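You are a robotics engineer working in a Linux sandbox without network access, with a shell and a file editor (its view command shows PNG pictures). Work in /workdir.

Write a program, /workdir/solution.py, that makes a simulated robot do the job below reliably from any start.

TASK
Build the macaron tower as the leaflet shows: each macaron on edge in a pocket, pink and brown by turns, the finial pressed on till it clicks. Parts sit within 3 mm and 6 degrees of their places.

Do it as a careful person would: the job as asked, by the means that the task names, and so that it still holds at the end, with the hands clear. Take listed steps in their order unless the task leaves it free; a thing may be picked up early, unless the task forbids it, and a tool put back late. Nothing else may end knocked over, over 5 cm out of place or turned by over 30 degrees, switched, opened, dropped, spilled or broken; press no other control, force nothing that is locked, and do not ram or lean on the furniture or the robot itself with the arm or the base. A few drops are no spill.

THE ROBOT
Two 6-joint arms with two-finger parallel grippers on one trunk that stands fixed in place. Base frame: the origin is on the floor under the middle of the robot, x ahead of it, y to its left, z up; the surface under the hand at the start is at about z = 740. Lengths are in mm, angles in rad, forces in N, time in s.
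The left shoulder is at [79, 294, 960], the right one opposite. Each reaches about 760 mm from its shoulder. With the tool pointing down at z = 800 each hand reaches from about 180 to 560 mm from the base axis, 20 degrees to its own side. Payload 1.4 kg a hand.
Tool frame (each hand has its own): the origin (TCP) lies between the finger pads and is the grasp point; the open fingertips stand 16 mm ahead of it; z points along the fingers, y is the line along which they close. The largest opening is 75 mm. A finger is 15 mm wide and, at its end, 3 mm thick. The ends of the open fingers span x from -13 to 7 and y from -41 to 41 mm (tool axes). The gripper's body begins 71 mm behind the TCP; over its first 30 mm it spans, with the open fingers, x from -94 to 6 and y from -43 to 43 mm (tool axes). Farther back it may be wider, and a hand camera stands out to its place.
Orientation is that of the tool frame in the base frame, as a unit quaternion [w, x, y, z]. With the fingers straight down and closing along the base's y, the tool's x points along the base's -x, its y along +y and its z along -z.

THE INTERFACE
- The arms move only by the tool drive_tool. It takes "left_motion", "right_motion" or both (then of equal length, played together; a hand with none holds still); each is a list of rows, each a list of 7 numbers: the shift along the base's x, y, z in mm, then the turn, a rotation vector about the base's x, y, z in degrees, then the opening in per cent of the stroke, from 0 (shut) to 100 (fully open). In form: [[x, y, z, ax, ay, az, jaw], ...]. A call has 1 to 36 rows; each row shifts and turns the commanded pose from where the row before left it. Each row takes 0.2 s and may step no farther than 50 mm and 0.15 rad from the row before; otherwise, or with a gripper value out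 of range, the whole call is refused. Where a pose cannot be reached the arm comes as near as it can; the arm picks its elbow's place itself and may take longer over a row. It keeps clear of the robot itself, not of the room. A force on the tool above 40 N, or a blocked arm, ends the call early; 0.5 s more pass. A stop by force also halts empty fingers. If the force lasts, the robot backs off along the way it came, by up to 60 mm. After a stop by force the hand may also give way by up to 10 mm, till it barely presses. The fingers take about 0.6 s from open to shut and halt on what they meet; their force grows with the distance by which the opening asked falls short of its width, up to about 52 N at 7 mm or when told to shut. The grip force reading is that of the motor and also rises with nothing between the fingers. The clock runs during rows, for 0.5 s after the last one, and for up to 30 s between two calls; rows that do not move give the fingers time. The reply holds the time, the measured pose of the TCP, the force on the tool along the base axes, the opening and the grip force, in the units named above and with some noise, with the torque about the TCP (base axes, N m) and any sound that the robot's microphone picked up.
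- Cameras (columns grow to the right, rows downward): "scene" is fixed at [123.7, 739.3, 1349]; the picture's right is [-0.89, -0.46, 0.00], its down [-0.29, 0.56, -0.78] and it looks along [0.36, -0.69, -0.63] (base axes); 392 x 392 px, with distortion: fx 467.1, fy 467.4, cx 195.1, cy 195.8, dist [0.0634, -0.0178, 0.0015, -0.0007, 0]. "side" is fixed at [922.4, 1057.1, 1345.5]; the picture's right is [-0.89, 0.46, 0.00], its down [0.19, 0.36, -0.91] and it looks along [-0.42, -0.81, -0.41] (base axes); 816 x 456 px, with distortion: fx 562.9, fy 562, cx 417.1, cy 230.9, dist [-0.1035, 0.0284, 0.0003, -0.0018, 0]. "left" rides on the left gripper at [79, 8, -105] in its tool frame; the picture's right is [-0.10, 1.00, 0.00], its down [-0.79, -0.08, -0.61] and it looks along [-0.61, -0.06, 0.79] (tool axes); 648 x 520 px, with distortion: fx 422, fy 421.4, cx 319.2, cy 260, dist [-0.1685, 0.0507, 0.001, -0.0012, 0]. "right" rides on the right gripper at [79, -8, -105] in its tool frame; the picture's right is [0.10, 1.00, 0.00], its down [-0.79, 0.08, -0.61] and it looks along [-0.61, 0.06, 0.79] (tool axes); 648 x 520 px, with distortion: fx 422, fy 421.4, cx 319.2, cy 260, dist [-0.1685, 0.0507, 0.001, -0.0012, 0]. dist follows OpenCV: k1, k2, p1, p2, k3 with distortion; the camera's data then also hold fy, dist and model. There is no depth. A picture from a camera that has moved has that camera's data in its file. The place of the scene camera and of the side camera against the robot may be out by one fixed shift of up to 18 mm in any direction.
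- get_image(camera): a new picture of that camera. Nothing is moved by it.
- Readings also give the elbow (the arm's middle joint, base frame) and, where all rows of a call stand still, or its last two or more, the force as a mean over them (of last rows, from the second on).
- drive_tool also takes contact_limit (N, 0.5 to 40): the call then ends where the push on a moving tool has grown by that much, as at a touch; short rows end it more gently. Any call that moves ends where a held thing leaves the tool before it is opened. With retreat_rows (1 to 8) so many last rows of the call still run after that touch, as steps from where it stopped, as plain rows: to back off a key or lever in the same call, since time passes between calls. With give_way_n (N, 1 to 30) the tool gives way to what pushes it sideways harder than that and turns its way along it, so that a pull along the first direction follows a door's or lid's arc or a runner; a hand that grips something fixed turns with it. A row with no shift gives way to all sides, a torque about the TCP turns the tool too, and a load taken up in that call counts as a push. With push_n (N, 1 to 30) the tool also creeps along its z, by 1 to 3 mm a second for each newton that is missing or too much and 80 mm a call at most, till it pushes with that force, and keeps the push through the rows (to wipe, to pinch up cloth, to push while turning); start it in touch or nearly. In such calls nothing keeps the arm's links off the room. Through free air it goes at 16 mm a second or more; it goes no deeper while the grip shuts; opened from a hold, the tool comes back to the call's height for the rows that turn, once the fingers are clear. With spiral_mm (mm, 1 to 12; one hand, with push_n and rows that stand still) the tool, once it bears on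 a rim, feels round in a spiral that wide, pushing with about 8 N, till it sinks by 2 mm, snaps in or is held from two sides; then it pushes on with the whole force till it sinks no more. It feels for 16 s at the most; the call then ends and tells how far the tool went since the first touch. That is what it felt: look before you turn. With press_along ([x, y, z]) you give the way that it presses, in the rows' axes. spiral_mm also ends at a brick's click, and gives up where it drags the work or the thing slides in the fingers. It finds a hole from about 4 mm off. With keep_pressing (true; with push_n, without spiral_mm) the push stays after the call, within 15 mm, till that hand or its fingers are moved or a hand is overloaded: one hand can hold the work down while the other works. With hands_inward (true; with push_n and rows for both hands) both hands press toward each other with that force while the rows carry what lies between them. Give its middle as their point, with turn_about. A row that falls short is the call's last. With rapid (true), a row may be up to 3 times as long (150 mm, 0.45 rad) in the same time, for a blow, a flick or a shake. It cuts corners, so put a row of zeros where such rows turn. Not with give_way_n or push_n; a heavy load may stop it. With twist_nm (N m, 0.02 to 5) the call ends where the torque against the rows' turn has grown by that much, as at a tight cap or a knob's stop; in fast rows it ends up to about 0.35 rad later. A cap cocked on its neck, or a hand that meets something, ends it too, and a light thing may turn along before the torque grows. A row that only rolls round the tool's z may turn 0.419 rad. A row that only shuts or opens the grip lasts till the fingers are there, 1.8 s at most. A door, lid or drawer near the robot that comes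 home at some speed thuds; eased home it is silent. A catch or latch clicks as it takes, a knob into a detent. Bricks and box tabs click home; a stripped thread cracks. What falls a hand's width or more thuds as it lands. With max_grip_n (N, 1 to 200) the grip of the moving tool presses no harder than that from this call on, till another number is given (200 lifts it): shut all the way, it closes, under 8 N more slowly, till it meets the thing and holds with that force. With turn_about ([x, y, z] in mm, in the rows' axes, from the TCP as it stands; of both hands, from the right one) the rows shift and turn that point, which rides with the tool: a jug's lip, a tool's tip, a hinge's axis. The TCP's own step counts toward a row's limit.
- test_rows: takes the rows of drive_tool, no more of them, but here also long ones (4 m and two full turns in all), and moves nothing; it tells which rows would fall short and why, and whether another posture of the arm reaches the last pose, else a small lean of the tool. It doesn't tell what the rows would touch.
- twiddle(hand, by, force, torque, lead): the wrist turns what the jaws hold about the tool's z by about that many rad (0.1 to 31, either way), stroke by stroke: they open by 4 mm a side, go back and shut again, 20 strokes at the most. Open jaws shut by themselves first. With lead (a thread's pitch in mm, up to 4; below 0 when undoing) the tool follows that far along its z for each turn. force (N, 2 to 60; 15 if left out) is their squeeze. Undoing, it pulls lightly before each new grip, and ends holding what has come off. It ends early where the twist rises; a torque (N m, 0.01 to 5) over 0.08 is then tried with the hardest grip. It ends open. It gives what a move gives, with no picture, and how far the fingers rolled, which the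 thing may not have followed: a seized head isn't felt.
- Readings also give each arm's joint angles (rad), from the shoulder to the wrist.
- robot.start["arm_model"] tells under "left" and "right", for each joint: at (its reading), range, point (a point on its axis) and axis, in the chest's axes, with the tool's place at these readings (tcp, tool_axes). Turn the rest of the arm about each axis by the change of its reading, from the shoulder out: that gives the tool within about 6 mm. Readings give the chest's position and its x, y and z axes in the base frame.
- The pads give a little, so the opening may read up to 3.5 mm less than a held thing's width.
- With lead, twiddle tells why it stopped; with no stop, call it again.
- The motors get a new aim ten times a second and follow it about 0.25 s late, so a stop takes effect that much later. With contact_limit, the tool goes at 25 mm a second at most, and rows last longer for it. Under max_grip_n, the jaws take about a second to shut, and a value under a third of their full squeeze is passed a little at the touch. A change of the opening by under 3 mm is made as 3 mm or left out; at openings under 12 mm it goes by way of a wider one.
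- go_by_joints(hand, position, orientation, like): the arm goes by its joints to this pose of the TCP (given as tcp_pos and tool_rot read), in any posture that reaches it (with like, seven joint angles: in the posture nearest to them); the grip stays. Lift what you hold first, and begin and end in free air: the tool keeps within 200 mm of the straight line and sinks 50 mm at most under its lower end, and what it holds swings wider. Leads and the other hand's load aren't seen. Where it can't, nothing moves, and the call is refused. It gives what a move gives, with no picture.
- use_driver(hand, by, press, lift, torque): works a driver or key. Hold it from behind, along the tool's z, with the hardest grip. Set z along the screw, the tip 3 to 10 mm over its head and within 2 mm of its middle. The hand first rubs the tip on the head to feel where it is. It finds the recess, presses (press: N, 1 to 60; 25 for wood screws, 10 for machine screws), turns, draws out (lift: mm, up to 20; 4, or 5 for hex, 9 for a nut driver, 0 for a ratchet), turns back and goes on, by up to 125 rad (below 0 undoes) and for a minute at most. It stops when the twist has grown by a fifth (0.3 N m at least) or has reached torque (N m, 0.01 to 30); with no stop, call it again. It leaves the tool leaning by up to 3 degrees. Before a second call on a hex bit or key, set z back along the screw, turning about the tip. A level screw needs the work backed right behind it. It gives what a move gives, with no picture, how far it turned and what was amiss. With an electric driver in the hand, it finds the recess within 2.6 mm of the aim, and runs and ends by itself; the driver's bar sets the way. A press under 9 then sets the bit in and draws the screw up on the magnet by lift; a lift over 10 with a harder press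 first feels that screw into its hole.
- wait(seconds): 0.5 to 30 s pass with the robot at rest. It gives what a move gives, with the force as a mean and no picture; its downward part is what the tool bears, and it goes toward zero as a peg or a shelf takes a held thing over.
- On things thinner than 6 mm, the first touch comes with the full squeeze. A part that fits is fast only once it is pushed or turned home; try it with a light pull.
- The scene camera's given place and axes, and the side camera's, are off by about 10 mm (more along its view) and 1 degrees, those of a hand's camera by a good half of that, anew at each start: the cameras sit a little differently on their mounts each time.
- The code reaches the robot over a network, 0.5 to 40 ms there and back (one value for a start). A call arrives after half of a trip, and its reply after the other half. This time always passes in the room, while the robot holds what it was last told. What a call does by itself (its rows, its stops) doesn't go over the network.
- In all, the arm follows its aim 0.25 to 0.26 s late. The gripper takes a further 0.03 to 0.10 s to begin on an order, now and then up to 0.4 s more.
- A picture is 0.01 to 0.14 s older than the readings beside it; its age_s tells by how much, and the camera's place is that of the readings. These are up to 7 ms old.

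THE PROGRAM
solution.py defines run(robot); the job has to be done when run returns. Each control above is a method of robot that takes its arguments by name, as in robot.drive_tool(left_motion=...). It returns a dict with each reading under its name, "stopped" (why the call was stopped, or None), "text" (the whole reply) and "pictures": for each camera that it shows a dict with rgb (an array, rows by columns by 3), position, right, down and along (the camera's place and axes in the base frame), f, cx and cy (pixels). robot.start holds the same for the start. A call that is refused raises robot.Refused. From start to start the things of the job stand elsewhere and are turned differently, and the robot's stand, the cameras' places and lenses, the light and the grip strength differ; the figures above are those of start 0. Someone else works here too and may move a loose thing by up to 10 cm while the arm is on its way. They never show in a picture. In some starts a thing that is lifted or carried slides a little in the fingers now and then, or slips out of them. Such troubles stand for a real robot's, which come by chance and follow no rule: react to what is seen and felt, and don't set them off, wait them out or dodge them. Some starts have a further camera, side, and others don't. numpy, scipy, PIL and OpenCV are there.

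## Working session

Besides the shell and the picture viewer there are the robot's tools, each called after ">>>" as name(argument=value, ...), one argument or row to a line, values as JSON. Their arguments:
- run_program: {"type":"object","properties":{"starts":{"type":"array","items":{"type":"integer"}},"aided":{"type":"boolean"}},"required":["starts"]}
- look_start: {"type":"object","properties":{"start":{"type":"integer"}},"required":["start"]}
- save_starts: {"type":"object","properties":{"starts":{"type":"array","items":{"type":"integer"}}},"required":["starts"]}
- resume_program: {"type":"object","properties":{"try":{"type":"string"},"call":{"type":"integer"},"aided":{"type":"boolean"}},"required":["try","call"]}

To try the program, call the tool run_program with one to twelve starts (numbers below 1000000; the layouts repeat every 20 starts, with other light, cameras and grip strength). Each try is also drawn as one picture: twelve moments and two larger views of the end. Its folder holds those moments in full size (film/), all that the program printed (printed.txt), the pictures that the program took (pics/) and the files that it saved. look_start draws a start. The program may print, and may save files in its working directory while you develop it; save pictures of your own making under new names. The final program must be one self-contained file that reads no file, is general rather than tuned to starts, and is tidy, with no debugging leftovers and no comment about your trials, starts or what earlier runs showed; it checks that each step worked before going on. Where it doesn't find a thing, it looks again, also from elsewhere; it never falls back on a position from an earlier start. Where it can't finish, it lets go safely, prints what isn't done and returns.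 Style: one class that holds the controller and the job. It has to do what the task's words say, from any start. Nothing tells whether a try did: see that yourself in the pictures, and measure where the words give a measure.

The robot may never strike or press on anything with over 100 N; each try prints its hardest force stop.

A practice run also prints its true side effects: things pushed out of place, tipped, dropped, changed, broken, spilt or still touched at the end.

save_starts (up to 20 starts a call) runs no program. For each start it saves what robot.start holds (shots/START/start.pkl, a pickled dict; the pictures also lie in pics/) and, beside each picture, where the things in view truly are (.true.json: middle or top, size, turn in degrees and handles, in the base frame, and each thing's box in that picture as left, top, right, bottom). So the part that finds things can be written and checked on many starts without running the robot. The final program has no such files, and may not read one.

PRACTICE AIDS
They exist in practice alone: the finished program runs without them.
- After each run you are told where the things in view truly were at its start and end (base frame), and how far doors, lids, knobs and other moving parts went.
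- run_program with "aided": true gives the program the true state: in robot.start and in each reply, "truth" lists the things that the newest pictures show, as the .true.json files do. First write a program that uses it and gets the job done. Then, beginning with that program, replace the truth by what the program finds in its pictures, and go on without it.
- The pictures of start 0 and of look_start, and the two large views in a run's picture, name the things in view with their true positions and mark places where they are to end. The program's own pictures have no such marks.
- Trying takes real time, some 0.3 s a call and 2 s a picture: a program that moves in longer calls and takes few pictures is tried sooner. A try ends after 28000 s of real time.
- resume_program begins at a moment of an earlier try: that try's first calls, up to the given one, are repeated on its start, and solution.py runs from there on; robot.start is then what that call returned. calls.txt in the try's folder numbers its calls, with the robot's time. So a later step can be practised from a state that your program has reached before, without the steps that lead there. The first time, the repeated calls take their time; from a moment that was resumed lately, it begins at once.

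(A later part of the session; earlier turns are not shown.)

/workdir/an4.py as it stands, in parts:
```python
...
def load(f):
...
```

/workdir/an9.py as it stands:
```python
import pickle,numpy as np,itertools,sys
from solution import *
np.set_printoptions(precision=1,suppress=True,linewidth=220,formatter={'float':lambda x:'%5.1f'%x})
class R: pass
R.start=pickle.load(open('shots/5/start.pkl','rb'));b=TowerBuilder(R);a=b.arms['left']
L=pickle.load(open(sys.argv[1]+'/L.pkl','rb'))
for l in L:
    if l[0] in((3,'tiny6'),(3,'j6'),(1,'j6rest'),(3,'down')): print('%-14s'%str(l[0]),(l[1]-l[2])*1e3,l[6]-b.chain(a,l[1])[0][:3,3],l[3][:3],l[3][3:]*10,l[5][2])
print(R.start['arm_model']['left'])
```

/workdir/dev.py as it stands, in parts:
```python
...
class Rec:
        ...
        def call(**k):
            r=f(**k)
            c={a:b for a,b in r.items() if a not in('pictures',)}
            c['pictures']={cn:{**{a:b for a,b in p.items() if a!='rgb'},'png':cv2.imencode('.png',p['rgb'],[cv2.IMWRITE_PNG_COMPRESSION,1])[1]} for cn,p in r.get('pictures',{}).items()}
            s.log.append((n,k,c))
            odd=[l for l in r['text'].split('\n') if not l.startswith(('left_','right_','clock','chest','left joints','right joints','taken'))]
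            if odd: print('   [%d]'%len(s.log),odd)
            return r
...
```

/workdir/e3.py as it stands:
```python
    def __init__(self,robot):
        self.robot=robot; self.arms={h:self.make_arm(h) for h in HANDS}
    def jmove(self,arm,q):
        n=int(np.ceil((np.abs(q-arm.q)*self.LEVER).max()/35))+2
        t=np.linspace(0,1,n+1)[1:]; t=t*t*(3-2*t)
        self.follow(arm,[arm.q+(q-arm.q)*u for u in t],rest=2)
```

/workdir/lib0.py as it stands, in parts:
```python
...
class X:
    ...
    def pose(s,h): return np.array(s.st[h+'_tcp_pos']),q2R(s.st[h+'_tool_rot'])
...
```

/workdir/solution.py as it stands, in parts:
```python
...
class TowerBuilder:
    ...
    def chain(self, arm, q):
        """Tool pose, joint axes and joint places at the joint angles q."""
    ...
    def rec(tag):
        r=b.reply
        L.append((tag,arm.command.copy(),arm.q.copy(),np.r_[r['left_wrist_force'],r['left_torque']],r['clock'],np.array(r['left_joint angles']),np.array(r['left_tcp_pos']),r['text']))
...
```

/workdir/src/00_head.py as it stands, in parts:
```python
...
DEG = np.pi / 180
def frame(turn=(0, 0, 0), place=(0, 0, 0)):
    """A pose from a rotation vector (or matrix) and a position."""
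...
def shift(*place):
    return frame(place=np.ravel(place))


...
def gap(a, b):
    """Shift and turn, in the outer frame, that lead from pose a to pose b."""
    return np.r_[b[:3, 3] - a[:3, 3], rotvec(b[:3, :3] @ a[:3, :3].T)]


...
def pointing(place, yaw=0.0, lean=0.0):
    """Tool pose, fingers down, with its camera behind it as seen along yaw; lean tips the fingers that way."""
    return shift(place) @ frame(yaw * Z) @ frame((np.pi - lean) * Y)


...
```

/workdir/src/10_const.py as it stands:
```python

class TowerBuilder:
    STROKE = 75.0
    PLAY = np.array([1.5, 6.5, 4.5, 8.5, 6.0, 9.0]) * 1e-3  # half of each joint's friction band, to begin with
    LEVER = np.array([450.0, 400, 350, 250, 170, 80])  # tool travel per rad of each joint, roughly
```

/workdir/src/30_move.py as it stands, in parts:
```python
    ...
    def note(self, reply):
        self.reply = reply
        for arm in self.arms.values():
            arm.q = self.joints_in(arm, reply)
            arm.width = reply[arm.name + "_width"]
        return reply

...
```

```bash
cd /workdir; cat > an8.py <<'EOF'
import pickle,numpy as np,itertools,sys
from solution import *
class R: pass
R.start=pickle.load(open('shots/5/start.pkl','rb'));b=TowerBuilder(R);a=b.arms['left']
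np.set_printoptions(precision=1,suppress=True,linewidth=220,formatter={'float':lambda x:'%4.1f'%x})
L=pickle.load(open(sys.argv[1]+'/L.pkl','rb'))
for t,g in itertools.groupby(L,lambda l:l[0]):
    g=list(g)
    if t[1]=='in': continue
    print('%-14s'%(t[0]+t[1]),'dx',np.array([(l[6]-b.chain(a,l[1])[0][:3,3])[0] for l in g]),'Fx',np.array([l[3][0] for l in g]).round().astype(int).tolist())
EOF
python3 an8.py runs/008_start5
```

```text
plainj6        dx [ 0.1  0.2  1.6  1.0  0.3  0.2  0.2  1.3  0.8  0.6  0.6  0.1] Fx [-12, -10, -8, 2, 4, 5, 4, -6, 2, -9, -9, 3]
plaindown      dx [ 2.0  2.1  1.9  1.9 -1.5 -0.8 -0.6 -0.5 -1.3 -1.1  0.5  0.1 -0.5 -0.1] Fx [-11, -12, -1, -2, 6, -3, -3, 3, 6, -6, -11, 0, -8, -9]
plainupdown    dx [-0.1  2.8 -0.3  3.7 -0.4  3.6 -0.4  2.5] Fx [-9, 0, 2, -6, -1, -2, 0, -1]
plainupdown7   dx [-0.6  0.7  0.2  1.1 -2.1  1.9 -0.3  0.5] Fx [4, 1, 3, -2, 8, 0, 3, 0]
rapidj6        dx [ 0.6  0.5 -0.8  0.3  0.3  2.1  2.0  2.0  3.0  1.3  0.7  0.6] Fx [-2, -2, -2, -5, -5, -10, -12, -11, -12, 4, 6, -3]
rapiddown      dx [ 2.2  2.8  1.0  0.9 -0.7 -1.3 -0.8 -0.6 -0.9 -1.5 -1.1 -0.6 -0.9 -0.7] Fx [-9, -1, 2, 1, -3, 8, 0, -9, 6, 7, 2, 3, 4, 5]
rapidupdown    dx [-0.5  1.9 -4.0  1.5 -3.1  5.7 -1.3  2.5] Fx [4, 1, 7, 2, 5, -10, -1, -4]
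rapidupdown7   dx [-0.1  1.5 -0.6  2.0 -0.2  2.5 -0.4  2.7] Fx [0, 10, -2, -6, -2, -1, 1, 5]
twistj6        dx [ 2.5  2.5  2.5  2.4  2.2  1.9  1.8  1.5  0.1  0.2  2.0  2.0] Fx [-8, -9, -9, -8, 5, 4, 6, 6, 5, -3, -10, -10]
twistdown      dx [ 1.4 -0.6 -0.2 -0.1 -0.1  0.7  0.5  1.1  1.0  1.2  0.6 -0.3  0.1 -0.3] Fx [6, -2, 5, -7, -6, 1, -8, 0, -1, 1, 0, 3, 4, -10]
twistupdown    dx [-0.2  2.6 -1.0  4.1 -0.4  2.8  0.3  4.4] Fx [-11, -5, 0, -6, -1, -3, -1, -6]
twistupdown7   dx [-1.6 -0.2  0.4  3.3  0.1  3.9 -0.1  2.5] Fx [1, 2, 0, -6, 2, -10, 3, -5]
limj6          dx [ 2.0  2.7  1.3  1.6  2.1  2.0  2.4  3.0  3.4  3.4  3.5  3.4] Fx [-4, -8, 6, -5, -8, -7, -8, -10, -12, -12, -12, -12]
limdown        dx [ 2.0  0.9  1.3  1.2  0.6  0.8  0.5  0.9  1.0  1.2  1.4  1.6  2.2  0.8] Fx [0, 7, -10, 4, 5, -2, 4, -2, -6, 3, 4, -3, -1, 3]
limupdown      dx [ 1.1  4.0  2.3  4.3 -0.3  4.0  1.8  6.1] Fx [3, -5, -1, -7, 6, -5, 0, -10]
limupdown7     dx [ 0.6  3.0  0.4  3.6  0.0  1.7  0.4  3.1] Fx [-4, 10, 3, -3, 7, 2, 5, -3]
givej6         dx [ 2.7  2.7  2.4  2.3  2.4  2.3  2.3  2.3  2.3  2.3  2.2  2.1] Fx [-3, -3, 3, 3, 2, 3, 2, 1, 1, 1, 1, 1]
givedown       dx [ 1.8  1.2  1.3  1.5 -0.3  0.4  0.3  0.6  1.1  1.1  0.5  0.8  1.1  0.5] Fx [8, 10, -2, 3, 9, 8, 8, 7, 6, 6, 7, 6, 2, 6]
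giveupdown     dx [ 0.8  4.9  1.2  4.2  0.4  3.1 -0.2  5.3] Fx [5, -3, 0, -3, 1, -4, 2, -6]
giveupdown7    dx [ 1.5  4.0  1.0  3.2  1.1  3.8  2.0  3.8] Fx [-10, -7, 3, -2, 4, -6, 1, -4]
jointsdown     dx [-1.7 -2.3 -1.8 -2.2 -1.7 -2.3 -2.5 -1.6 -2.3 -2.2] Fx [12, 12, 10, 12, 10, 10, 11, 4, 10, 0]
```

```bash
cd /workdir; sed -i "s/if l\[0\] in.*: print/if l[0][0]=='give': print/; s/^print(R.start.*//; s/,l\[3\]\[3:\]\*10,l\[5\]\[2\]/,l[4]/" an9.py; python3 an9.py runs/008_start5; python3 -c "
import pickle
L=pickle.load(open('runs/008_start5/L.pkl','rb'))
print([l for l in L if l[0][0]=='give'][20][7][:300])"
```

```text
('give', 'j6') [ -1.3 -18.1  24.2  -6.5  -2.6  -4.6] [  2.7  -0.5  -2.5] [ -3.2   0.7  -1.4] 167.9
('give', 'j6') [ -1.2 -17.9  24.0  -5.9  -2.4  -2.4] [  2.7  -0.5  -2.5] [ -2.6   0.9  -2.6] 168.6
('give', 'j6') [ -3.8 -17.7  24.0  -5.8  -4.2  -1.8] [  2.4  -1.4  -2.5] [  3.0  -0.2  -1.5] 169.3
('give', 'j6') [ -4.0 -17.5  24.1  -5.9  -4.2  -0.4] [  2.3  -1.5  -2.4] [  3.0  -0.5  -1.6] 170.0
('give', 'j6') [ -4.0 -17.1  23.7  -5.5  -4.2   1.5] [  2.4  -1.4  -2.4] [  1.8   0.3  -1.6] 170.7
('give', 'j6') [ -4.0 -16.9  23.7  -5.6  -4.2   3.5] [  2.3  -1.3  -2.3] [  2.7  -0.2  -1.9] 171.4
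('give', 'j6') [ -4.0 -16.9  23.7  -5.6  -4.2   5.5] [  2.3  -1.3  -2.3] [  1.9  -0.6  -0.6] 172.2
('give', 'j6') [ -3.5 -16.8  23.8  -5.7  -4.2   6.9] [  2.3  -1.0  -2.2] [  1.4  -0.2  -0.8] 172.9
('give', 'j6') [ -3.4 -16.7  24.0  -5.6  -4.2   8.8] [  2.3  -1.0  -2.1] [  0.9   0.7  -1.3] 173.6
('give', 'j6') [ -3.4 -16.7  24.0  -5.6  -4.2  10.8] [  2.3  -0.9  -2.1] [  1.4  -0.1  -1.8] 174.3
('give', 'j6') [ -3.4 -16.5  24.0  -5.7  -4.2  12.8] [  2.2  -0.8  -2.0] [  1.1  -0.1  -2.5] 175.0
('give', 'j6') [ -3.4 -16.5  24.0  -5.7  -4.2  14.8] [  2.1  -0.8  -2.0] [  1.0  -0.2  -0.4] 175.7
('give', 'in') [ -3.8 -15.9  18.8  -4.5  -3.3  -6.9] [  1.8  -1.6  -2.8] [  7.7  -0.8  -0.7] 176.4
('give', 'down') [ -3.7 -15.7  22.1  -8.4  -4.2  -6.9] [  1.8  -1.4  -1.9] [  8.3  -1.1  -0.7] 177.1
('give', 'down') [ -4.7 -15.4  22.1 -11.1  -4.6  -7.4] [  1.2  -1.7  -1.7] [ 10.1  -0.7   0.3] 177.8
('give', 'down') [ -4.3 -16.3  26.4 -14.8  -4.5  -7.2] [  1.3  -1.6  -1.1] [ -2.3   0.2  -0.4] 178.5
('give', 'down') [ -3.8 -16.7  30.0 -17.6  -3.7  -6.9] [  1.5  -1.5  -0.3] [  2.6  -0.1   0.8] 179.2
('give', 'down') [ -4.3 -14.5  21.1 -16.8  -4.2  -8.0] [ -0.3  -1.5  -1.3] [  8.7  -1.3  -0.4] 179.9
('give', 'down') [ -4.9 -14.1  20.6 -13.2  -4.1  -7.4] [  0.4  -1.8  -1.4] [  8.4  -0.2   1.2] 180.6
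('give', 'down') [ -4.6 -14.4  21.5 -14.4  -4.3  -7.1] [  0.3  -1.6  -1.3] [  8.3  -0.9  -0.1] 181.3
('give', 'down') [ -4.3 -13.6  22.3 -14.4  -4.5  -7.0] [  0.6  -1.5  -0.8] [  7.2  -0.9   0.8] 182.0
('give', 'down') [ -3.5 -13.5  24.4 -15.3  -4.4  -7.7] [  1.1  -1.2  -0.2] [  6.0   0.1   1.0] 182.8
('give', 'down') [ -5.0 -13.5  25.6 -16.0  -3.7  -7.5] [  1.1  -2.0   0.1] [  6.3  -1.0   0.6] 183.5
('give', 'down') [ -3.4 -12.7  21.3 -14.7  -3.1  -7.5] [  0.5  -1.3  -0.5] [  7.1  -0.4   0.5] 184.2
('give', 'down') [ -3.4 -12.5  21.4 -13.9  -4.5  -7.6] [  0.8  -1.1  -0.5] [  6.3  -0.5   1.5] 184.9
('give', 'down') [ -3.0 -12.3  24.3 -16.1  -3.7  -7.4] [  1.1  -1.1   0.3] [  2.1   0.2   0.8] 185.6
('give', 'down') [ -4.9 -11.5  21.2 -14.7  -4.6  -7.3] [  0.5  -1.7  -0.1] [  5.6  -0.8   2.4] 186.3
('give', 'updown') [ -4.8 -11.2  20.7 -13.6  -4.6  -7.5] [  0.8  -1.7  -0.1] [  4.7  -1.2   1.3] 187.0
('give', 'updown') [ -3.7 -16.5  19.3   7.8  -3.8  -8.2] [  4.9  -1.9  -3.5] [ -3.1   0.1  -2.0] 187.7
('give', 'updown') [ -3.2 -16.3  42.5 -33.3  -4.1  -7.4] [  1.2  -1.1   3.1] [ -0.5   0.2   3.0] 188.4
('give', 'updown') [ -3.4 -20.0  26.1  -0.7  -4.2  -6.5] [  4.2  -1.5  -3.3] [ -3.4   0.0  -2.0] 189.1
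('give', 'updown') [ -3.2 -16.3  38.8 -32.7  -3.5  -7.3] [  0.4  -1.1   2.3] [  0.7   0.7   2.7] 189.8
('give', 'updown') [ -3.0 -19.8  27.4  -6.7  -3.0  -6.6] [  3.1  -1.4  -2.6] [ -4.3   0.8  -2.3] 190.7
('give', 'updown') [ -3.2 -16.6  35.8 -32.0  -2.5  -7.3] [ -0.2  -1.2   1.6] [  1.7  -0.3   0.8] 191.4
('give', 'updown') [ -2.3 -21.4  33.2  -3.3  -2.9  -6.4] [  5.3  -1.3  -2.2] [ -6.2   0.7  -2.0] 192.1
('give', 'updown7') [ -3.4 -16.4  37.0 -26.0  -2.3  -6.6] [  1.5  -1.5   1.7] [ -9.5   1.2   0.3] 194.0
('give', 'updown7') [ -3.0 -21.2  35.5 -10.8  -2.5  -5.7] [  4.0  -1.6  -1.3] [ -7.0   0.0  -1.1] 195.9
('give', 'updown7') [ -3.7 -16.7  33.9 -24.2  -2.3  -6.7] [  1.0  -1.6   0.8] [  3.2  -0.5   1.4] 197.8
('give', 'updown7') [ -2.8 -20.5  29.7  -9.1  -2.4  -5.6] [  3.2  -1.4  -2.3] [ -2.3   0.3  -2.5] 199.8
('give', 'updown7') [ -3.1 -16.6  34.1 -24.5  -3.1  -5.5] [  1.1  -1.2   0.9] [  3.6  -0.9   2.0] 201.7
('give', 'updown7') [ -2.9 -21.2  34.5 -10.1  -2.9  -6.4] [  3.8  -1.5  -1.6] [ -6.3   0.4  -1.5] 203.6
('give', 'updown7') [ -3.2 -17.1  38.9 -25.6  -2.7  -5.6] [  2.0  -1.4   1.7] [  1.3  -0.4   1.9] 205.5
('give', 'updown7') [ -2.6 -20.7  32.8  -9.3  -2.7  -5.4] [  3.8  -1.3  -1.8] [ -3.9   0.3  -2.4] 207.4
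clock: 182.0
left_tcp_pos: [500.6, 198.5, 851.2]
left_tool_rot: [-0.047, -0.39, 0.919, -0.016]
left_wrist_force: [7.2, -0.9, 0.8]
left_torque: [0.0, 0.12, 0.03]
left_width: 75.0
left_grasp_force: 0.1
left_joint angles: [0.12, 0.988, 0.0, 0.897, 1.321, 1.496, 0.922]
left_elbow: [299.1, 271.0, 1105.0]
```

```bash
cd /workdir
cat > e4.py <<'EOF'
def run(robot):
    b=TowerBuilder(robot); arm=b.arms['left']; L=[]; rng=np.random.default_rng(0)
    def rows(step,n=1,rest=0,**k):
        n=max(n,int(max(norm(step[:3])/40,norm(step[3:])/0.12))+1)
        b.note(robot.drive_tool(left_motion=[[*map(float,step[:3]/n),*map(float,step[3:]/n/DEG),100]]*n+[[0]*6+[100]]*rest,**k))
    now=lambda:b.chain(arm,arm.q)[0]
    try:
      for p,(P,yaw,lean) in enumerate((([500,200,860],0.8,-.1),([400,200,860],-.2,0),([540,100,860],-.4,0.4))):
        T=pointing(P,yaw,lean)
        for name,k,gain in(('plain',{},0.6),('give',dict(give_way_n=30),0.6),('give',dict(give_way_n=30),1.0)):
          for t in range(3):
            rows(gap(now(),shift(rng.normal(size=3)*20+[-20,0,40])@T@frame(rng.normal(size=3)*.1)),rest=2)
            rows(gap(now(),shift(0,0,22)@T),n=4,rest=2)
            E=[]
            for i in range(12):
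                e=gap(now(),T);E.append(e.copy());e*=gain;e[3:]*=0.5;e[2]=-2
                rows(e,n=2,**k)
            L.append((p,name,gain,np.array(E)))
    finally:
        import pickle; pickle.dump(L,open('L.pkl','wb'))
EOF
cat src/00_head.py src/10_const.py src/20_arm.py src/30_move.py e3.py e4.py > solution.py; python3 -c "import solution"
```

```text
(no output)
```

>>> run_program(
  starts=[11],
)

```text
start 11: the program ran to its end; ended at 395 s after 378 calls; force stops 0; side effects: none; picture: runs/009_start11/film.png
truly, at the start (base frame, mm): large tier middle [352.0, 9.0, 785.0], turned -98.0 degrees; pink macaron middle [205.0, 182.0, 765.0], turned -95.0 degrees; brown macaron middle [260.0, 178.0, 765.0], turned -95.0 degrees; pink macaron middle [210.0, 248.0, 765.0], turned -95.0 degrees; brown macaron middle [266.0, 243.0, 765.0], turned -95.0 degrees; pink macaron middle [215.0, 314.0, 765.0], turned -95.0 degrees; brown macaron middle [271.0, 309.0, 765.0], turned -95.0 degrees; pink macaron middle [221.0, 380.0, 765.0], turned -95.0 degrees; brown macaron middle [277.0, 375.0, 765.0], turned -95.0 degrees; medium tier middle [449.0, 291.0, 774.0], turned -155.0 degrees; green macaron middle [284.0, -311.0, 765.0], turned -82.0 degrees; green macaron middle [275.0, -245.0, 765.0], turned -82.0 degrees; green macaron middle [266.0, -180.0, 765.0], turned -82.0 degrees; green macaron middle [228.0, -318.0, 765.0], turned -82.0 degrees; green macaron middle [219.0, -253.0, 765.0], turned -82.0 degrees; green macaron middle [211.0, -187.0, 765.0], turned -82.0 degrees
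truly, at the end (base frame, mm): large tier middle [352.0, 9.0, 785.0], turned -98.0 degrees; pink macaron middle [205.0, 182.0, 765.0], turned -95.0 degrees; brown macaron middle [260.0, 178.0, 765.0], turned -95.0 degrees; pink macaron middle [210.0, 248.0, 765.0], turned -95.0 degrees; brown macaron middle [266.0, 243.0, 765.0], turned -95.0 degrees; pink macaron middle [215.0, 314.0, 765.0], turned -95.0 degrees; brown macaron middle [271.0, 309.0, 765.0], turned -95.0 degrees; pink macaron middle [221.0, 380.0, 765.0], turned -95.0 degrees; brown macaron middle [277.0, 375.0, 765.0], turned -95.0 degrees; medium tier middle [449.0, 291.0, 774.0], turned -155.0 degrees; green macaron middle [284.0, -311.0, 765.0], turned -82.0 degrees; green macaron middle [275.0, -245.0, 765.0], turned -82.0 degrees; green macaron middle [266.0, -180.0, 765.0], turned -82.0 degrees; green macaron middle [228.0, -318.0, 765.0], turned -82.0 degrees; green macaron middle [219.0, -253.0, 765.0], turned -82.0 degrees; green macaron middle [211.0, -187.0, 765.0], turned -82.0 degrees
```

```bash
cd /workdir; cat > an8.py <<'EOF'
import pickle,numpy as np,itertools,sys
np.set_printoptions(precision=1,suppress=True,linewidth=220,formatter={'float':lambda x:'%4.1f'%x})
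L=pickle.load(open(sys.argv[1]+'/L.pkl','rb'))
for p,n,g,E in L: print(p,'%5s'%n,g,E[:,0],E[:,1],'%.1f'%E[-1,2],E[-1,3:]*57.3)
EOF
python3 an8.py runs/009_start11
```

```text
0 plain 0.6 [ 1.4  1.1 -0.1  2.1  0.6  0.4  1.5  0.0 -0.7  2.4 -1.0  0.1] [ 0.6 -0.2  0.4 -0.3  0.1  0.0  0.2 -0.1  0.3 -0.0  0.3  0.1] 1.4 [ 0.2  0.1 -0.1]
0 plain 0.6 [ 7.6  2.6  1.8  0.2  0.3 -0.3  2.5 -3.2  0.6  0.2  0.4  0.0] [-4.5 -2.2 -0.4  0.8  0.4  0.2 -0.0  0.5  0.4 -0.6  0.1 -0.2] 3.1 [ 0.2 -0.2 -0.2]
0 plain 0.6 [-3.9  2.3 -1.8  1.1 -0.1  0.1  0.2 -0.0 -0.6 -0.0  0.2  0.4] [-1.4 -1.6 -0.3 -0.2 -0.1  0.1 -0.2  0.2  0.1  0.1  0.2 -0.2] -1.3 [-0.0 -0.1 -0.0]
0  give 0.6 [-2.4 -1.2  0.4 -0.1  1.3  1.3  0.1  0.9 -0.0  0.7  0.2 -0.6] [ 2.0  1.3  0.2  0.1  0.3 -0.6 -0.2 -0.0  0.4 -0.6  0.0  0.0] -1.9 [-0.0 -0.2 -0.3]
0  give 0.6 [ 3.7  2.2 -0.1  0.2 -0.3  0.6 -0.4  0.1 -0.3  0.3 -0.0  0.5] [-2.6 -1.5 -0.5  0.3  0.1  0.1  0.3 -0.4  0.2 -0.3 -0.4  0.4] 4.0 [-0.2 -0.0  0.0]
0  give 0.6 [-0.7  1.6 -1.9  1.9  1.4  0.4 -0.5 -1.0  0.8  0.5  0.1  0.3] [ 2.7  1.1  0.5 -0.0 -0.5 -0.3  0.1  0.4 -0.4  0.3 -0.0 -0.1] -1.4 [-0.2 -0.2  0.0]
0  give 1.0 [-2.3  0.4 -0.3  1.7  1.2  0.4 -0.1  1.6 -2.6  1.4 -0.6 -0.1] [-0.5 -0.1 -0.6  0.0 -0.3  0.4  0.1 -0.8  0.0 -0.4 -0.2  0.4] -4.2 [-0.1  0.1  0.0]
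0  give 1.0 [ 6.4 -1.2  1.4 -0.7  0.7 -0.1  0.5 -0.6 -0.2 -2.3  1.6  0.2] [ 0.7 -0.0 -0.5  0.1  0.3 -0.1 -0.0  0.1  0.3 -0.4 -0.6  0.1] -0.3 [ 0.0  0.0 -0.0]
0  give 1.0 [10.6 -1.7  3.2 -0.5 -0.1  0.1 -0.5  0.6 -0.3  0.2 -0.7  1.2] [-5.1 -0.4 -0.4  1.2  0.2 -0.2  0.1 -0.1 -0.1  0.1  0.1  0.3] 3.3 [-0.1 -0.0  0.0]
1 plain 0.6 [-2.6  1.1  0.8  0.9  0.3  0.0  0.2 -0.2 -0.5  0.5 -0.3  0.5] [ 1.8 -0.1 -0.2  0.0 -0.1 -0.1  0.2 -0.6 -1.0 -0.1 -0.2 -0.3] -2.4 [-0.0 -0.2  0.3]
1 plain 0.6 [ 0.7  1.0  0.5 -0.2 -0.6 -0.3  0.1  0.7  0.6 -0.7 -0.6 -0.9] [-1.1 -0.8  0.0 -0.2 -0.2  0.0  0.2  0.5  0.3  0.1 -0.2  0.2] -5.5 [ 0.1  0.1  0.2]
1 plain 0.6 [ 2.0  1.7  0.3 -0.2 -0.9 -0.6  0.1  0.0  0.7  0.3 -0.3 -0.1] [-4.3 -2.2 -1.1 -0.3 -0.2  0.1  0.5  0.0  0.4  0.7  0.5  0.3] -2.7 [ 0.0  0.1 -0.1]
1  give 0.6 [ 0.9  0.9 -0.5  0.2 -0.7  0.1 -0.4 -0.0  0.0  0.9 -0.6 -0.9] [-3.6 -2.0 -0.7 -0.5 -0.4 -0.1  0.8  0.1  0.2 -0.1  0.4 -0.1] -6.1 [ 0.0  0.3 -0.1]
1  give 0.6 [ 1.0  1.2  0.3  0.6  0.8  0.6  0.1 -0.4  0.0  0.6  0.2 -0.1] [-4.2 -1.6 -0.4  0.1  0.0 -0.2  0.3 -0.1  0.1  0.5  0.4 -0.2] -2.5 [-0.0 -0.1  0.2]
1  give 0.6 [-0.1  1.0  0.5  0.6  0.6 -0.2 -0.1 -0.3  0.2  0.2 -0.4  0.2] [ 1.6  1.0  0.4 -0.1  0.4 -0.5 -0.5  0.3 -1.5 -0.5 -0.4 -0.0] -2.1 [-0.2  0.1  0.0]
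1  give 1.0 [ 0.0  1.2  0.8 -0.2  0.6 -0.3  0.3 -0.6  1.0  0.3 -0.5 -0.8] [-4.7 -0.9  0.5  0.2  0.5  0.9  0.3 -0.4 -0.4  0.1  0.2  1.3] -3.9 [ 0.1  0.0 -0.1]
1  give 1.0 [ 1.9  0.0 -0.6 -0.6  0.6 -0.4 -0.3  0.2 -0.2 -0.0  0.6  0.3] [-4.8 -0.8  0.3  0.2  0.0  0.4 -0.2  0.0  0.0  0.6  0.2 -0.2] -1.6 [-0.1 -0.1 -0.1]
1  give 1.0 [ 1.2  0.1 -0.9  0.6 -0.4  0.0 -0.0 -0.3  0.1 -0.2  0.5  0.4] [-4.0 -0.4  0.4 -0.0  0.5  0.4 -0.3 -0.0 -0.1 -0.0 -0.3  0.1] -3.6 [-0.1 -0.2  0.1]
2 plain 0.6 [-4.8 -1.7  0.6 -0.9  0.6  0.9  0.2 -0.7 -0.4  0.7  0.9 -0.0] [ 1.9 -0.0 -0.7  0.1 -0.3  0.6 -0.0 -0.1 -0.0 -0.0 -0.8 -0.5] -3.2 [ 0.0 -0.1  0.1]
2 plain 0.6 [ 4.4  3.2  1.9  0.3 -0.7 -0.1 -0.4  0.2  0.1 -0.1 -0.6 -0.9] [ 2.7 -0.1  0.3  0.2  0.4  0.6 -0.7 -0.8 -0.3  0.2 -0.4  0.5] 0.3 [-0.0  0.3  0.0]
2 plain 0.6 [-0.1  1.6 -0.3  0.3  2.2  1.8  0.8 -0.8  0.6 -0.4 -1.3  0.8] [-1.1 -1.3 -0.2  0.3 -0.7 -0.6 -0.9  0.9  0.3 -0.2  0.1 -0.5] -1.6 [-0.2 -0.2  0.2]
2  give 0.6 [-5.3  0.7  1.0  0.9  0.3 -0.1 -1.9  1.4  0.8 -0.6  0.7  0.5] [-0.2 -1.1 -0.7 -0.4 -0.3  0.3  0.9 -0.5 -0.1  0.2  0.4 -0.2] -1.7 [-0.1 -0.1  0.0]
2  give 0.6 [ 5.2  1.2  0.8 -0.3  1.1  0.2 -0.5 -0.9 -0.5 -0.0 -0.1 -0.5] [-0.3  0.4 -0.1 -0.3 -0.3 -0.3  0.6 -0.2  0.0  0.0  0.4  0.4] -0.3 [-0.1  0.3 -0.2]
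2  give 0.6 [ 2.0  3.2  1.2  1.4  1.5  0.3 -0.9  2.6 -1.0 -1.4 -0.1 -0.6] [ 2.7  0.4 -0.2  0.4 -0.4 -0.4  0.4 -0.9 -0.3  0.4 -1.0 -0.0] -2.0 [-0.0  0.1 -0.1]
2  give 1.0 [-4.4  0.1 -0.7  3.3 -0.8  0.5  1.6  0.6 -0.2 -0.4  0.8 -0.4] [-0.5  0.4 -0.4 -1.3  0.2  0.2  0.2 -0.1  1.5 -0.3 -0.2 -0.1] -3.1 [ 0.2 -0.0 -0.1]
2  give 1.0 [-3.9  0.8 -0.3 -1.0  1.4 -0.1  2.4 -0.6  0.6  1.2  0.3 -0.5] [ 0.4 -0.8  0.1  0.9  0.1 -0.2 -0.9 -0.2 -0.4  0.3 -0.2  0.5] -3.7 [ 0.0  0.0  0.0]
2  give 1.0 [ 2.6  0.4  0.3 -1.3  0.5  0.6  0.5 -0.2 -1.0 -0.7  0.9  0.1] [-3.9 -0.7  0.0  0.2  0.1 -0.6 -0.1 -0.1  1.2 -0.2 -0.2 -0.2] 3.1 [ 0.3 -0.0  0.1]
```

```bash
cd /workdir
python3 - <<'EOF'
import pickle,cv2,numpy as np
d=pickle.load(open('runs/003_start0/log.pkl','rb'))
log=d[1]
print([(x[0],x[1]) for x in log])
ims={x[0]:x[2]['pictures'][x[1]]['rgb'][...,::-1] for x in log}
cv2.imwrite('v/a.jpg',np.vstack([np.hstack([ims['a6'],ims['b0']]),np.hstack([ims['b1'],ims['b2']])]))
EOF
```

```text
Traceback (most recent call last):
  File "<stdin>", line 4, in <module>
KeyError: 0
```

View /workdir/v/a.jpg

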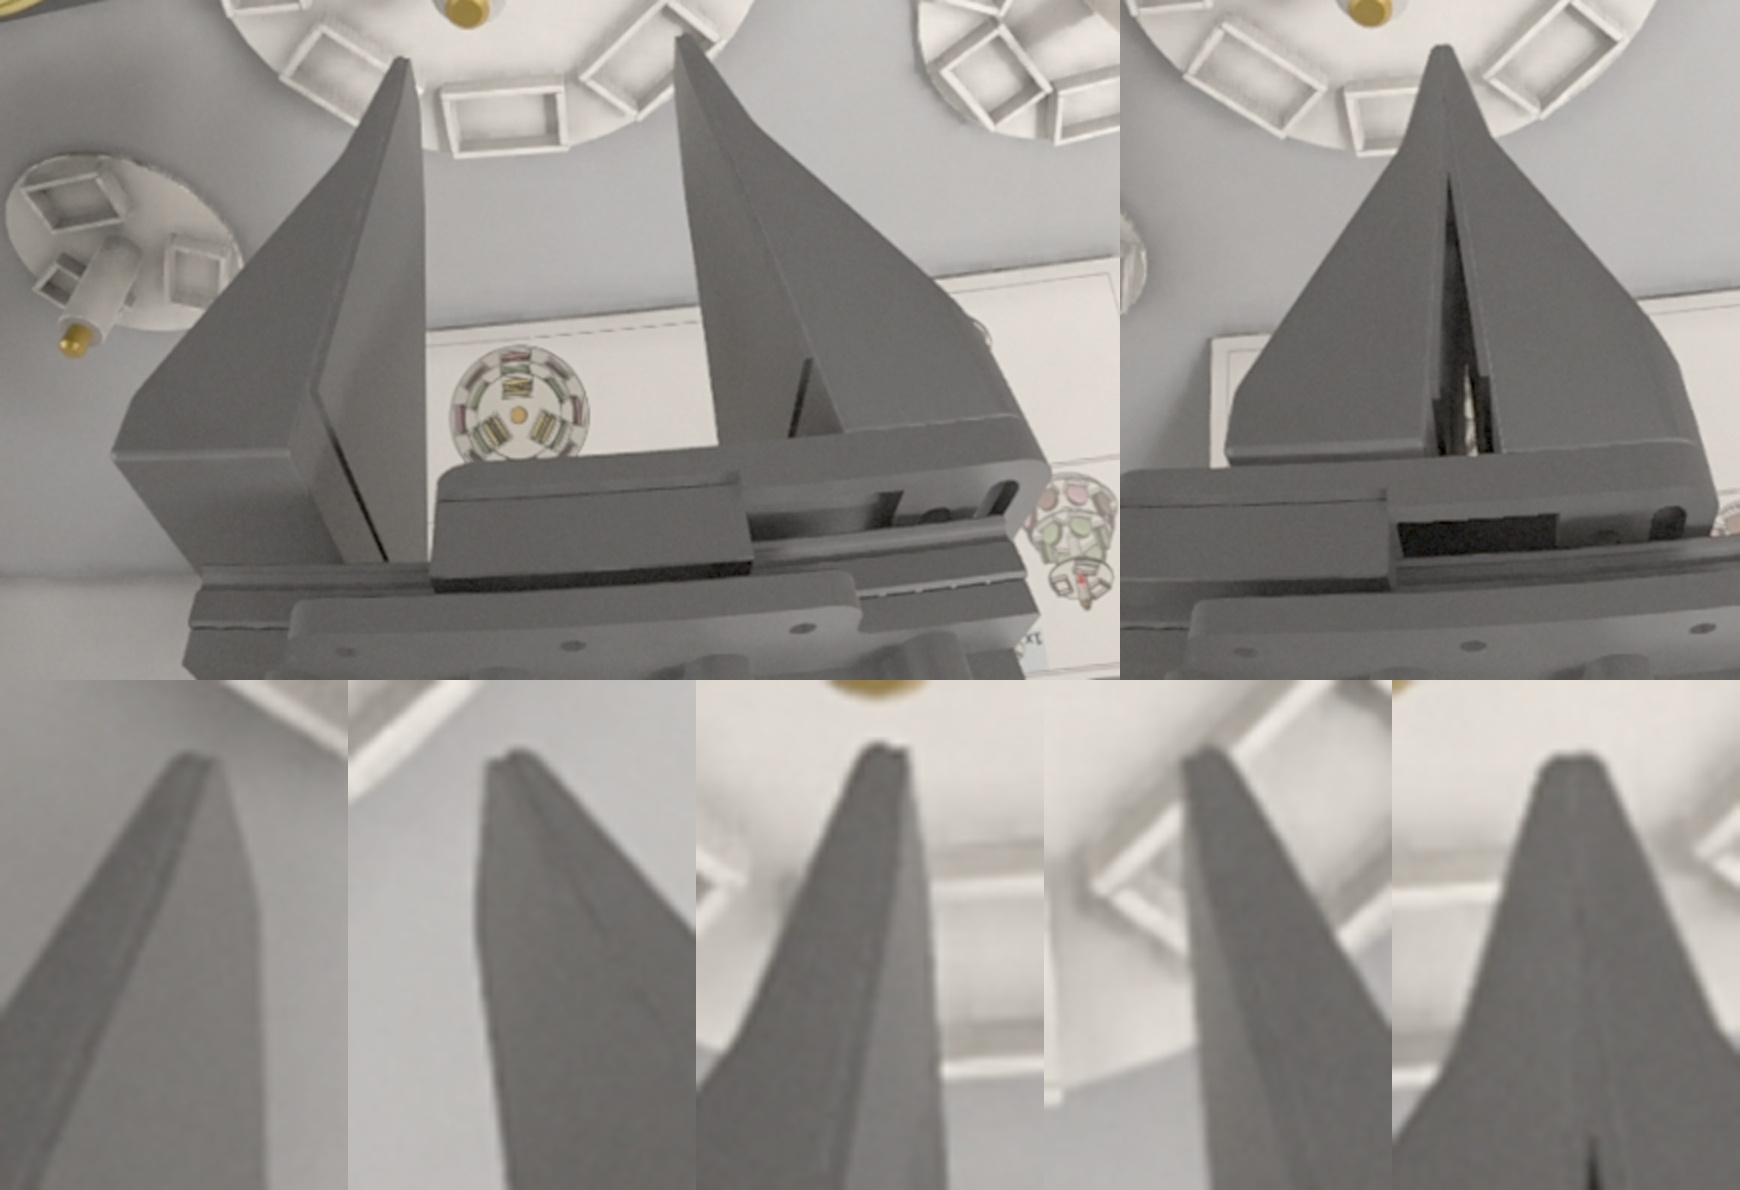

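```bash
cd /workdir; python3 - <<'EOF'
import pickle,cv2,numpy as np
d=pickle.load(open('runs/003_start0/log.pkl','rb'))
log=d if isinstance(d,list) else d[1]
print([(x[0],x[1]) for x in log])
ims={x[0]:x[2]['pictures'][x[1]]['rgb'][...,::-1] for x in log}
cv2.imwrite('v/a.jpg',np.vstack([np.hstack([ims['a6'],ims['b0']]),np.hstack([ims['b1'],ims['b2']])]))
start,log=pickle.load(open('runs/005_start5/rec.pkl','rb'))
s=set()
for n,k,r in log:
    t=tuple(x['name'] for x in r.get('truth',[]))
    if (n,t) not in s: s.add((n,t));print(n,len(t),[x[:7] for x in t])
import json,glob
names=set()
for f in glob.glob('shots/*/pics/*.true.json'):
    j=json.load(open(f)); j=j if isinstance(j,list) else j.get('things',j)
    names|={x['name'] for x in j}
print(names)
EOF
```

```text
[('a0', 'left'), ('a1', 'left'), ('a2', 'left'), ('a3', 'left'), ('a4', 'left'), ('a5', 'left'), ('a6', 'left'), ('b0', 'right'), ('b1', 'right'), ('b2', 'right')]
drive_tool 16 ['large t', 'pink ma', 'brown m', 'pink ma', 'brown m', 'pink ma', 'brown m', 'pink ma', 'brown m', 'medium ', 'green m', 'green m', 'green m', 'green m', 'green m', 'green m']
get_image 16 ['large t', 'pink ma', 'brown m', 'pink ma', 'brown m', 'pink ma', 'brown m', 'pink ma', 'brown m', 'medium ', 'green m', 'green m', 'green m', 'green m', 'green m', 'green m']
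{'brown macaron', 'green macaron', 'pink macaron', 'medium tier', 'large tier'}
```

View /workdir/v/a.jpg

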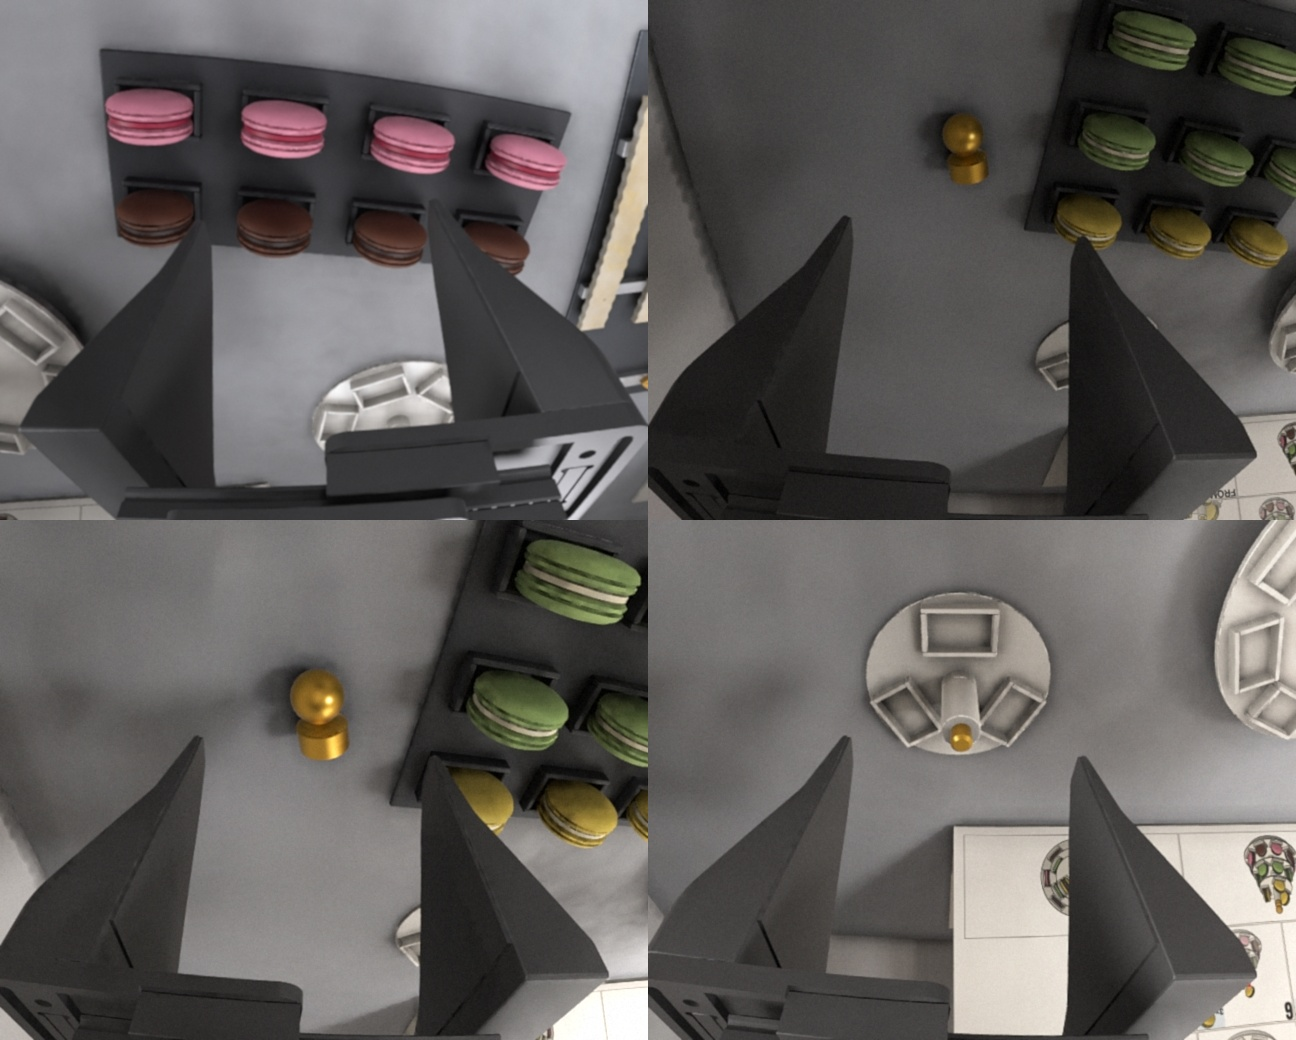

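```bash
cd /workdir
python3 - <<'EOF'
import pickle,cv2,numpy as np,json,glob
np.set_printoptions(precision=2,suppress=True,linewidth=200)
start,log=pickle.load(open('runs/005_start5/rec.pkl','rb'))
p=[r for n,k,r in log if n=='get_image'][3]['pictures']['left'];print({k:v for k,v in p.items() if k!='png'})
print(sorted(k for k in start))
for s in range(20):
    st=pickle.load(open(f'shots/{s}/start.pkl','rb'));o=[]
    for h in('left','right'):
        im=cv2.GaussianBlur(st['pictures'][h]['rgb'].astype(np.float32),(0,0),1)
        l=np.log(im+4);g=im.mean(2);wb=np.median((l-l.mean(2,keepdims=True))[g>np.percentile(g,50)],axis=0)
        j=json.load(open(f'shots/{s}/pics/000_{h}.true.json'));j=j if isinstance(j,list) else j['things']
        o.append('%s tab %3d wb %s'%(h[0],np.median(g[:200]),wb))
        for c in('pink','brown','green'):
            px=[]
            for t in j:
                if t['name'].startswith(c):
                    b=np.array(t['box']).astype(int)
                    if b[3]<200 and b[1]>0 and b[0]>0 and b[2]<647:
                        w,hh=(b[2]-b[0])//4,(b[3]-b[1])//4;px.append(im[b[1]+hh:b[3]-hh,b[0]+w:b[2]-w].reshape(-1,3))
            if px:
                v=np.concatenate(px)*np.exp(-wb);m=v.mean(1);a=(v[:,0]-v[:,1])/2**.5;b=(v[:,0]+v[:,1]-2*v[:,2])/6**.5
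                o.append('%s %3d s%.2f h%4d'%(c[0],np.median(m),np.median(np.hypot(a,b)/(m+8)),np.degrees(np.median(np.arctan2(b,a)))))
    print(s,st['chest position'],' | '.join(o))
EOF
```

```text
{'position': array([417.4,   8.4, 992.8]), 'right': array([ 0.82, -0.54,  0.21]), 'down': array([-0.57, -0.68,  0.47]), 'along': array([-0.11, -0.5 , -0.86]), 'f': 422.0, 'cx': 319.2, 'cy': 260.0, 'fy': 421.4, 'dist': array([-0.17,  0.05,  0.  , -0.  ,  0.  ]), 'model': 'radial', 'age_s': 0.016}
['arm_model', 'chest axes', 'chest position', 'clock', 'left_elbow', 'left_grasp_force', 'left_joint angles', 'left_tcp_pos', 'left_tool_rot', 'left_torque', 'left_width', 'left_wrist_force', 'pictures', 'right_elbow', 'right_grasp_force', 'right_joint angles', 'right_tcp_pos', 'right_tool_rot', 'right_torque', 'right_width', 'right_wrist_force', 'stopped', 'text', 'truth']Traceback (most recent call last):
  File "<stdin>", line 17, in <module>
KeyError: 'box'
```

```bash
cd /workdir; head -c 600 shots/0/pics/000_left.true.json; echo; python3 - <<'EOF'
import pickle,cv2,numpy as np,json,glob
np.set_printoptions(precision=2,suppress=True,linewidth=200)
start,log=pickle.load(open('runs/005_start5/rec.pkl','rb'))
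p=[r for n,k,r in log if n=='get_image'][3]['pictures']['left'];print(p['right'].tolist(),p['position'].tolist())
for s in range(20):
    st=pickle.load(open(f'shots/{s}/start.pkl','rb'));o=[]
    for h in('left','right'):
        im=cv2.GaussianBlur(st['pictures'][h]['rgb'].astype(np.float32),(0,0),1)
        l=np.log(im+4);g=im.mean(2);wb=np.median((l-l.mean(2,keepdims=True))[g>np.percentile(g,50)],axis=0)
        j=json.load(open(f'shots/{s}/pics/000_{h}.true.json'));j=j if isinstance(j,list) else j['things']
        o.append('%s tab %3d wb %s'%(h[0],np.median(g[:200]),wb))
        for c in('pink','brown','green'):
            px=[]
            for t in j:
                if t['name'].startswith(c):
                    b=np.array([v for k,v in t.items() if 'box' in k][0]).astype(int)
                    if b[3]<200 and b[1]>0 and b[0]>0 and b[2]<647:
                        w,hh=(b[2]-b[0])//4,(b[3]-b[1])//4;px.append(im[b[1]+hh:b[3]-hh,b[0]+w:b[2]-w].reshape(-1,3))
            if px:
                v=np.concatenate(px)*np.exp(-wb);m=v.mean(1);a=(v[:,0]-v[:,1])/2**.5;b=(v[:,0]+v[:,1]-2*v[:,2])/6**.5
                o.append('%s %3d s%.2f h%4d'%(c[0],np.median(m),np.median(np.hypot(a,b)/(m+8)),np.degrees(np.median(np.arctan2(b,a)))))
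    print(s,st['chest position'],' | '.join(o))
EOF
```

```text
{"time_s": 0.0, "things": [{"name": "large tier", "centre": [477.0, 40.0, 785.0], "size": [196.0, 196.0, 90.0], "yaw": -105.0, "tilt": 0, "foot_top_z": [740.0, 830.0], "box": [38, 161, 253, 332]}, {"name": "pink macaron", "centre": [314.0, 231.0, 765.0], "size": [41.0, 41.0, 22.0], "yaw": -102.0, "tilt": 90, "foot_top_z": [744.0, 785.0], "box": [304, 20, 366, 59]}, {"name": "brown macaron", "centre": [369.0, 219.0, 765.0], "size": [41.0, 41.0, 22.0], "yaw": -102.0, "tilt": 90, "foot_top_z": [744.0, 785.0], "box": [299, 99, 356, 139]}, {"name": "pink macaron", "centre": [328.0, 295.0, 765.0], "
[0.8176, -0.5356, 0.2116] [417.4, 8.4, 992.8]Traceback (most recent call last):
  File "<stdin>", line 16, in <module>
IndexError: list index out of range
```

```bash
cd /workdir; python3 - <<'EOF'
import pickle,cv2,numpy as np,json,glob
np.set_printoptions(precision=2,suppress=True,linewidth=200)
for s in range(20):
    st=pickle.load(open(f'shots/{s}/start.pkl','rb'));o=[]
    for h in('left','right'):
        im=cv2.GaussianBlur(st['pictures'][h]['rgb'].astype(np.float32),(0,0),1)
        l=np.log(im+4);g=im.mean(2);wb=np.median((l-l.mean(2,keepdims=True))[g>np.percentile(g,50)],axis=0)
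        j=json.load(open(f'shots/{s}/pics/000_{h}.true.json'))['things']
        o.append('%s tab %3d wb %s'%(h[0],np.median(g[:200]),wb))
        for c in('pink','brown','green'):
            px=[]
            for t in j:
                if t['name'].startswith(c) and 'box' in t:
                    b=np.array(t['box']).astype(int)
                    if b[3]<200 and b[1]>0 and b[0]>0 and b[2]<647:
                        w,hh=(b[2]-b[0])//4,(b[3]-b[1])//4;px.append(im[b[1]+hh:b[3]-hh,b[0]+w:b[2]-w].reshape(-1,3))
            if px:
                v=np.concatenate(px)*np.exp(-wb);m=v.mean(1);a=(v[:,0]-v[:,1])/2**.5;b=(v[:,0]+v[:,1]-2*v[:,2])/6**.5
                o.append('%s %3d s%.2f h%4d'%(c[0],np.median(m),np.median(np.hypot(a,b)/(m+8)),np.degrees(np.median(np.arctan2(b,a)))))
    print(s,st['chest position'][2],' | '.join(o))
EOF
```

```text
0 960.1 l tab 130 wb [-0.01 -0.01  0.02] | p 129 s0.35 h  17 | b  55 s0.38 h  43 | r tab  61 wb [ 0.02 -0.   -0.01] | g  62 s0.31 h 110
1 959.9 l tab  63 wb [-0.03 -0.01  0.04] | p 107 s0.34 h  15 | r tab  79 wb [-0.02 -0.01  0.03] | p 110 s0.35 h  17 | g  69 s0.31 h 111
2 959.9 l tab  50 wb [-0.02 -0.01  0.03] | p 105 s0.36 h  18 | r tab  96 wb [-0.05 -0.    0.05] | g  75 s0.30 h 111
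3 960.1 l tab 130 wb [-0.04 -0.    0.05] | p 125 s0.33 h  14 | b  55 s0.39 h  40 | r tab  88 wb [-0.06 -0.    0.06] | g  75 s0.29 h 114
4 960.0 l tab  41 wb [-0.03 -0.01  0.04] | r tab 142 wb [-0.04 -0.01  0.05] | g 108 s0.31 h 111
5 960.1 l tab 129 wb [-0.03 -0.01  0.04] | p 121 s0.34 h  16 | b  55 s0.37 h  42 | r tab 119 wb [-0.02 -0.01  0.03] | g  95 s0.30 h 114
6 959.9 l tab  51 wb [ 0.   -0.02  0.01] | p 127 s0.34 h  17 | r tab 113 wb [-0.02 -0.01  0.02] | g  91 s0.30 h 114
7 960.2 l tab 122 wb [ 0.01 -0.01 -0.  ] | p 125 s0.31 h  13 | b  58 s0.40 h  41 | r tab  76 wb [ 0.02 -0.   -0.02] | g  74 s0.30 h 110
8 959.9 l tab 140 wb [ 0.   -0.02  0.02] | p 123 s0.34 h  16 | b  55 s0.40 h  41 | g 106 s0.30 h 111 | r tab  94 wb [-0.01 -0.02  0.03] | g  99 s0.31 h 111
9 960.0 l tab 119 wb [-0.   -0.01  0.01] | p 128 s0.33 h  15 | r tab  87 wb [ 0.01 -0.   -0.01] | g  88 s0.29 h 115
10 960.1 l tab 114 wb [-0.07 -0.    0.07] | p 113 s0.34 h  16 | b  45 s0.40 h  42 | r tab 125 wb [-0.02 -0.01  0.03] | g 101 s0.31 h 113
11 959.9 l tab 162 wb [ 0.01 -0.01  0.  ] | r tab  98 wb [ 0.01 -0.01 -0.  ]
12 960.1 l tab 146 wb [-0.02 -0.    0.03] | r tab  88 wb [-0.05  0.    0.05] | g  75 s0.29 h 112
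13 960.1 l tab 101 wb [-0.04 -0.03  0.07] | p 113 s0.34 h  15 | b  46 s0.44 h  39 | r tab  95 wb [-0.01 -0.02  0.03] | g  94 s0.30 h 113
14 960.1 l tab 118 wb [ 0.03 -0.   -0.03] | b  50 s0.39 h  44 | r tab  72 wb [ 0.04 -0.01 -0.03] | g  60 s0.30 h 109
15 960.2 l tab 146 wb [ 0.03 -0.01 -0.01] | p 124 s0.36 h  17 | b  54 s0.39 h  43 | r tab 108 wb [-0.01 -0.02  0.02] | p 119 s0.33 h  16 | g 109 s0.30 h 113
16 960.0 l tab 123 wb [ 0.02 -0.01 -0.  ] | b  50 s0.36 h  42 | r tab  86 wb [-0.03 -0.01  0.04] | g  95 s0.29 h 114
17 960.3 l tab 115 wb [-0.04 -0.01  0.06] | b  46 s0.35 h  41 | r tab 101 wb [-0.03 -0.    0.03] | b  55 s0.31 h  40 | g  88 s0.29 h 113
18 960.0 l tab 135 wb [-0.02 -0.02  0.04] | b  50 s0.33 h  41 | r tab 102 wb [-0.03 -0.01  0.04] | g  81 s0.28 h 111
19 960.1 l tab  67 wb [ 0.02 -0.01 -0.  ] | p 125 s0.34 h  17 | r tab  65 wb [ 0.04 -0.01 -0.02] | g  71 s0.30 h 113
```

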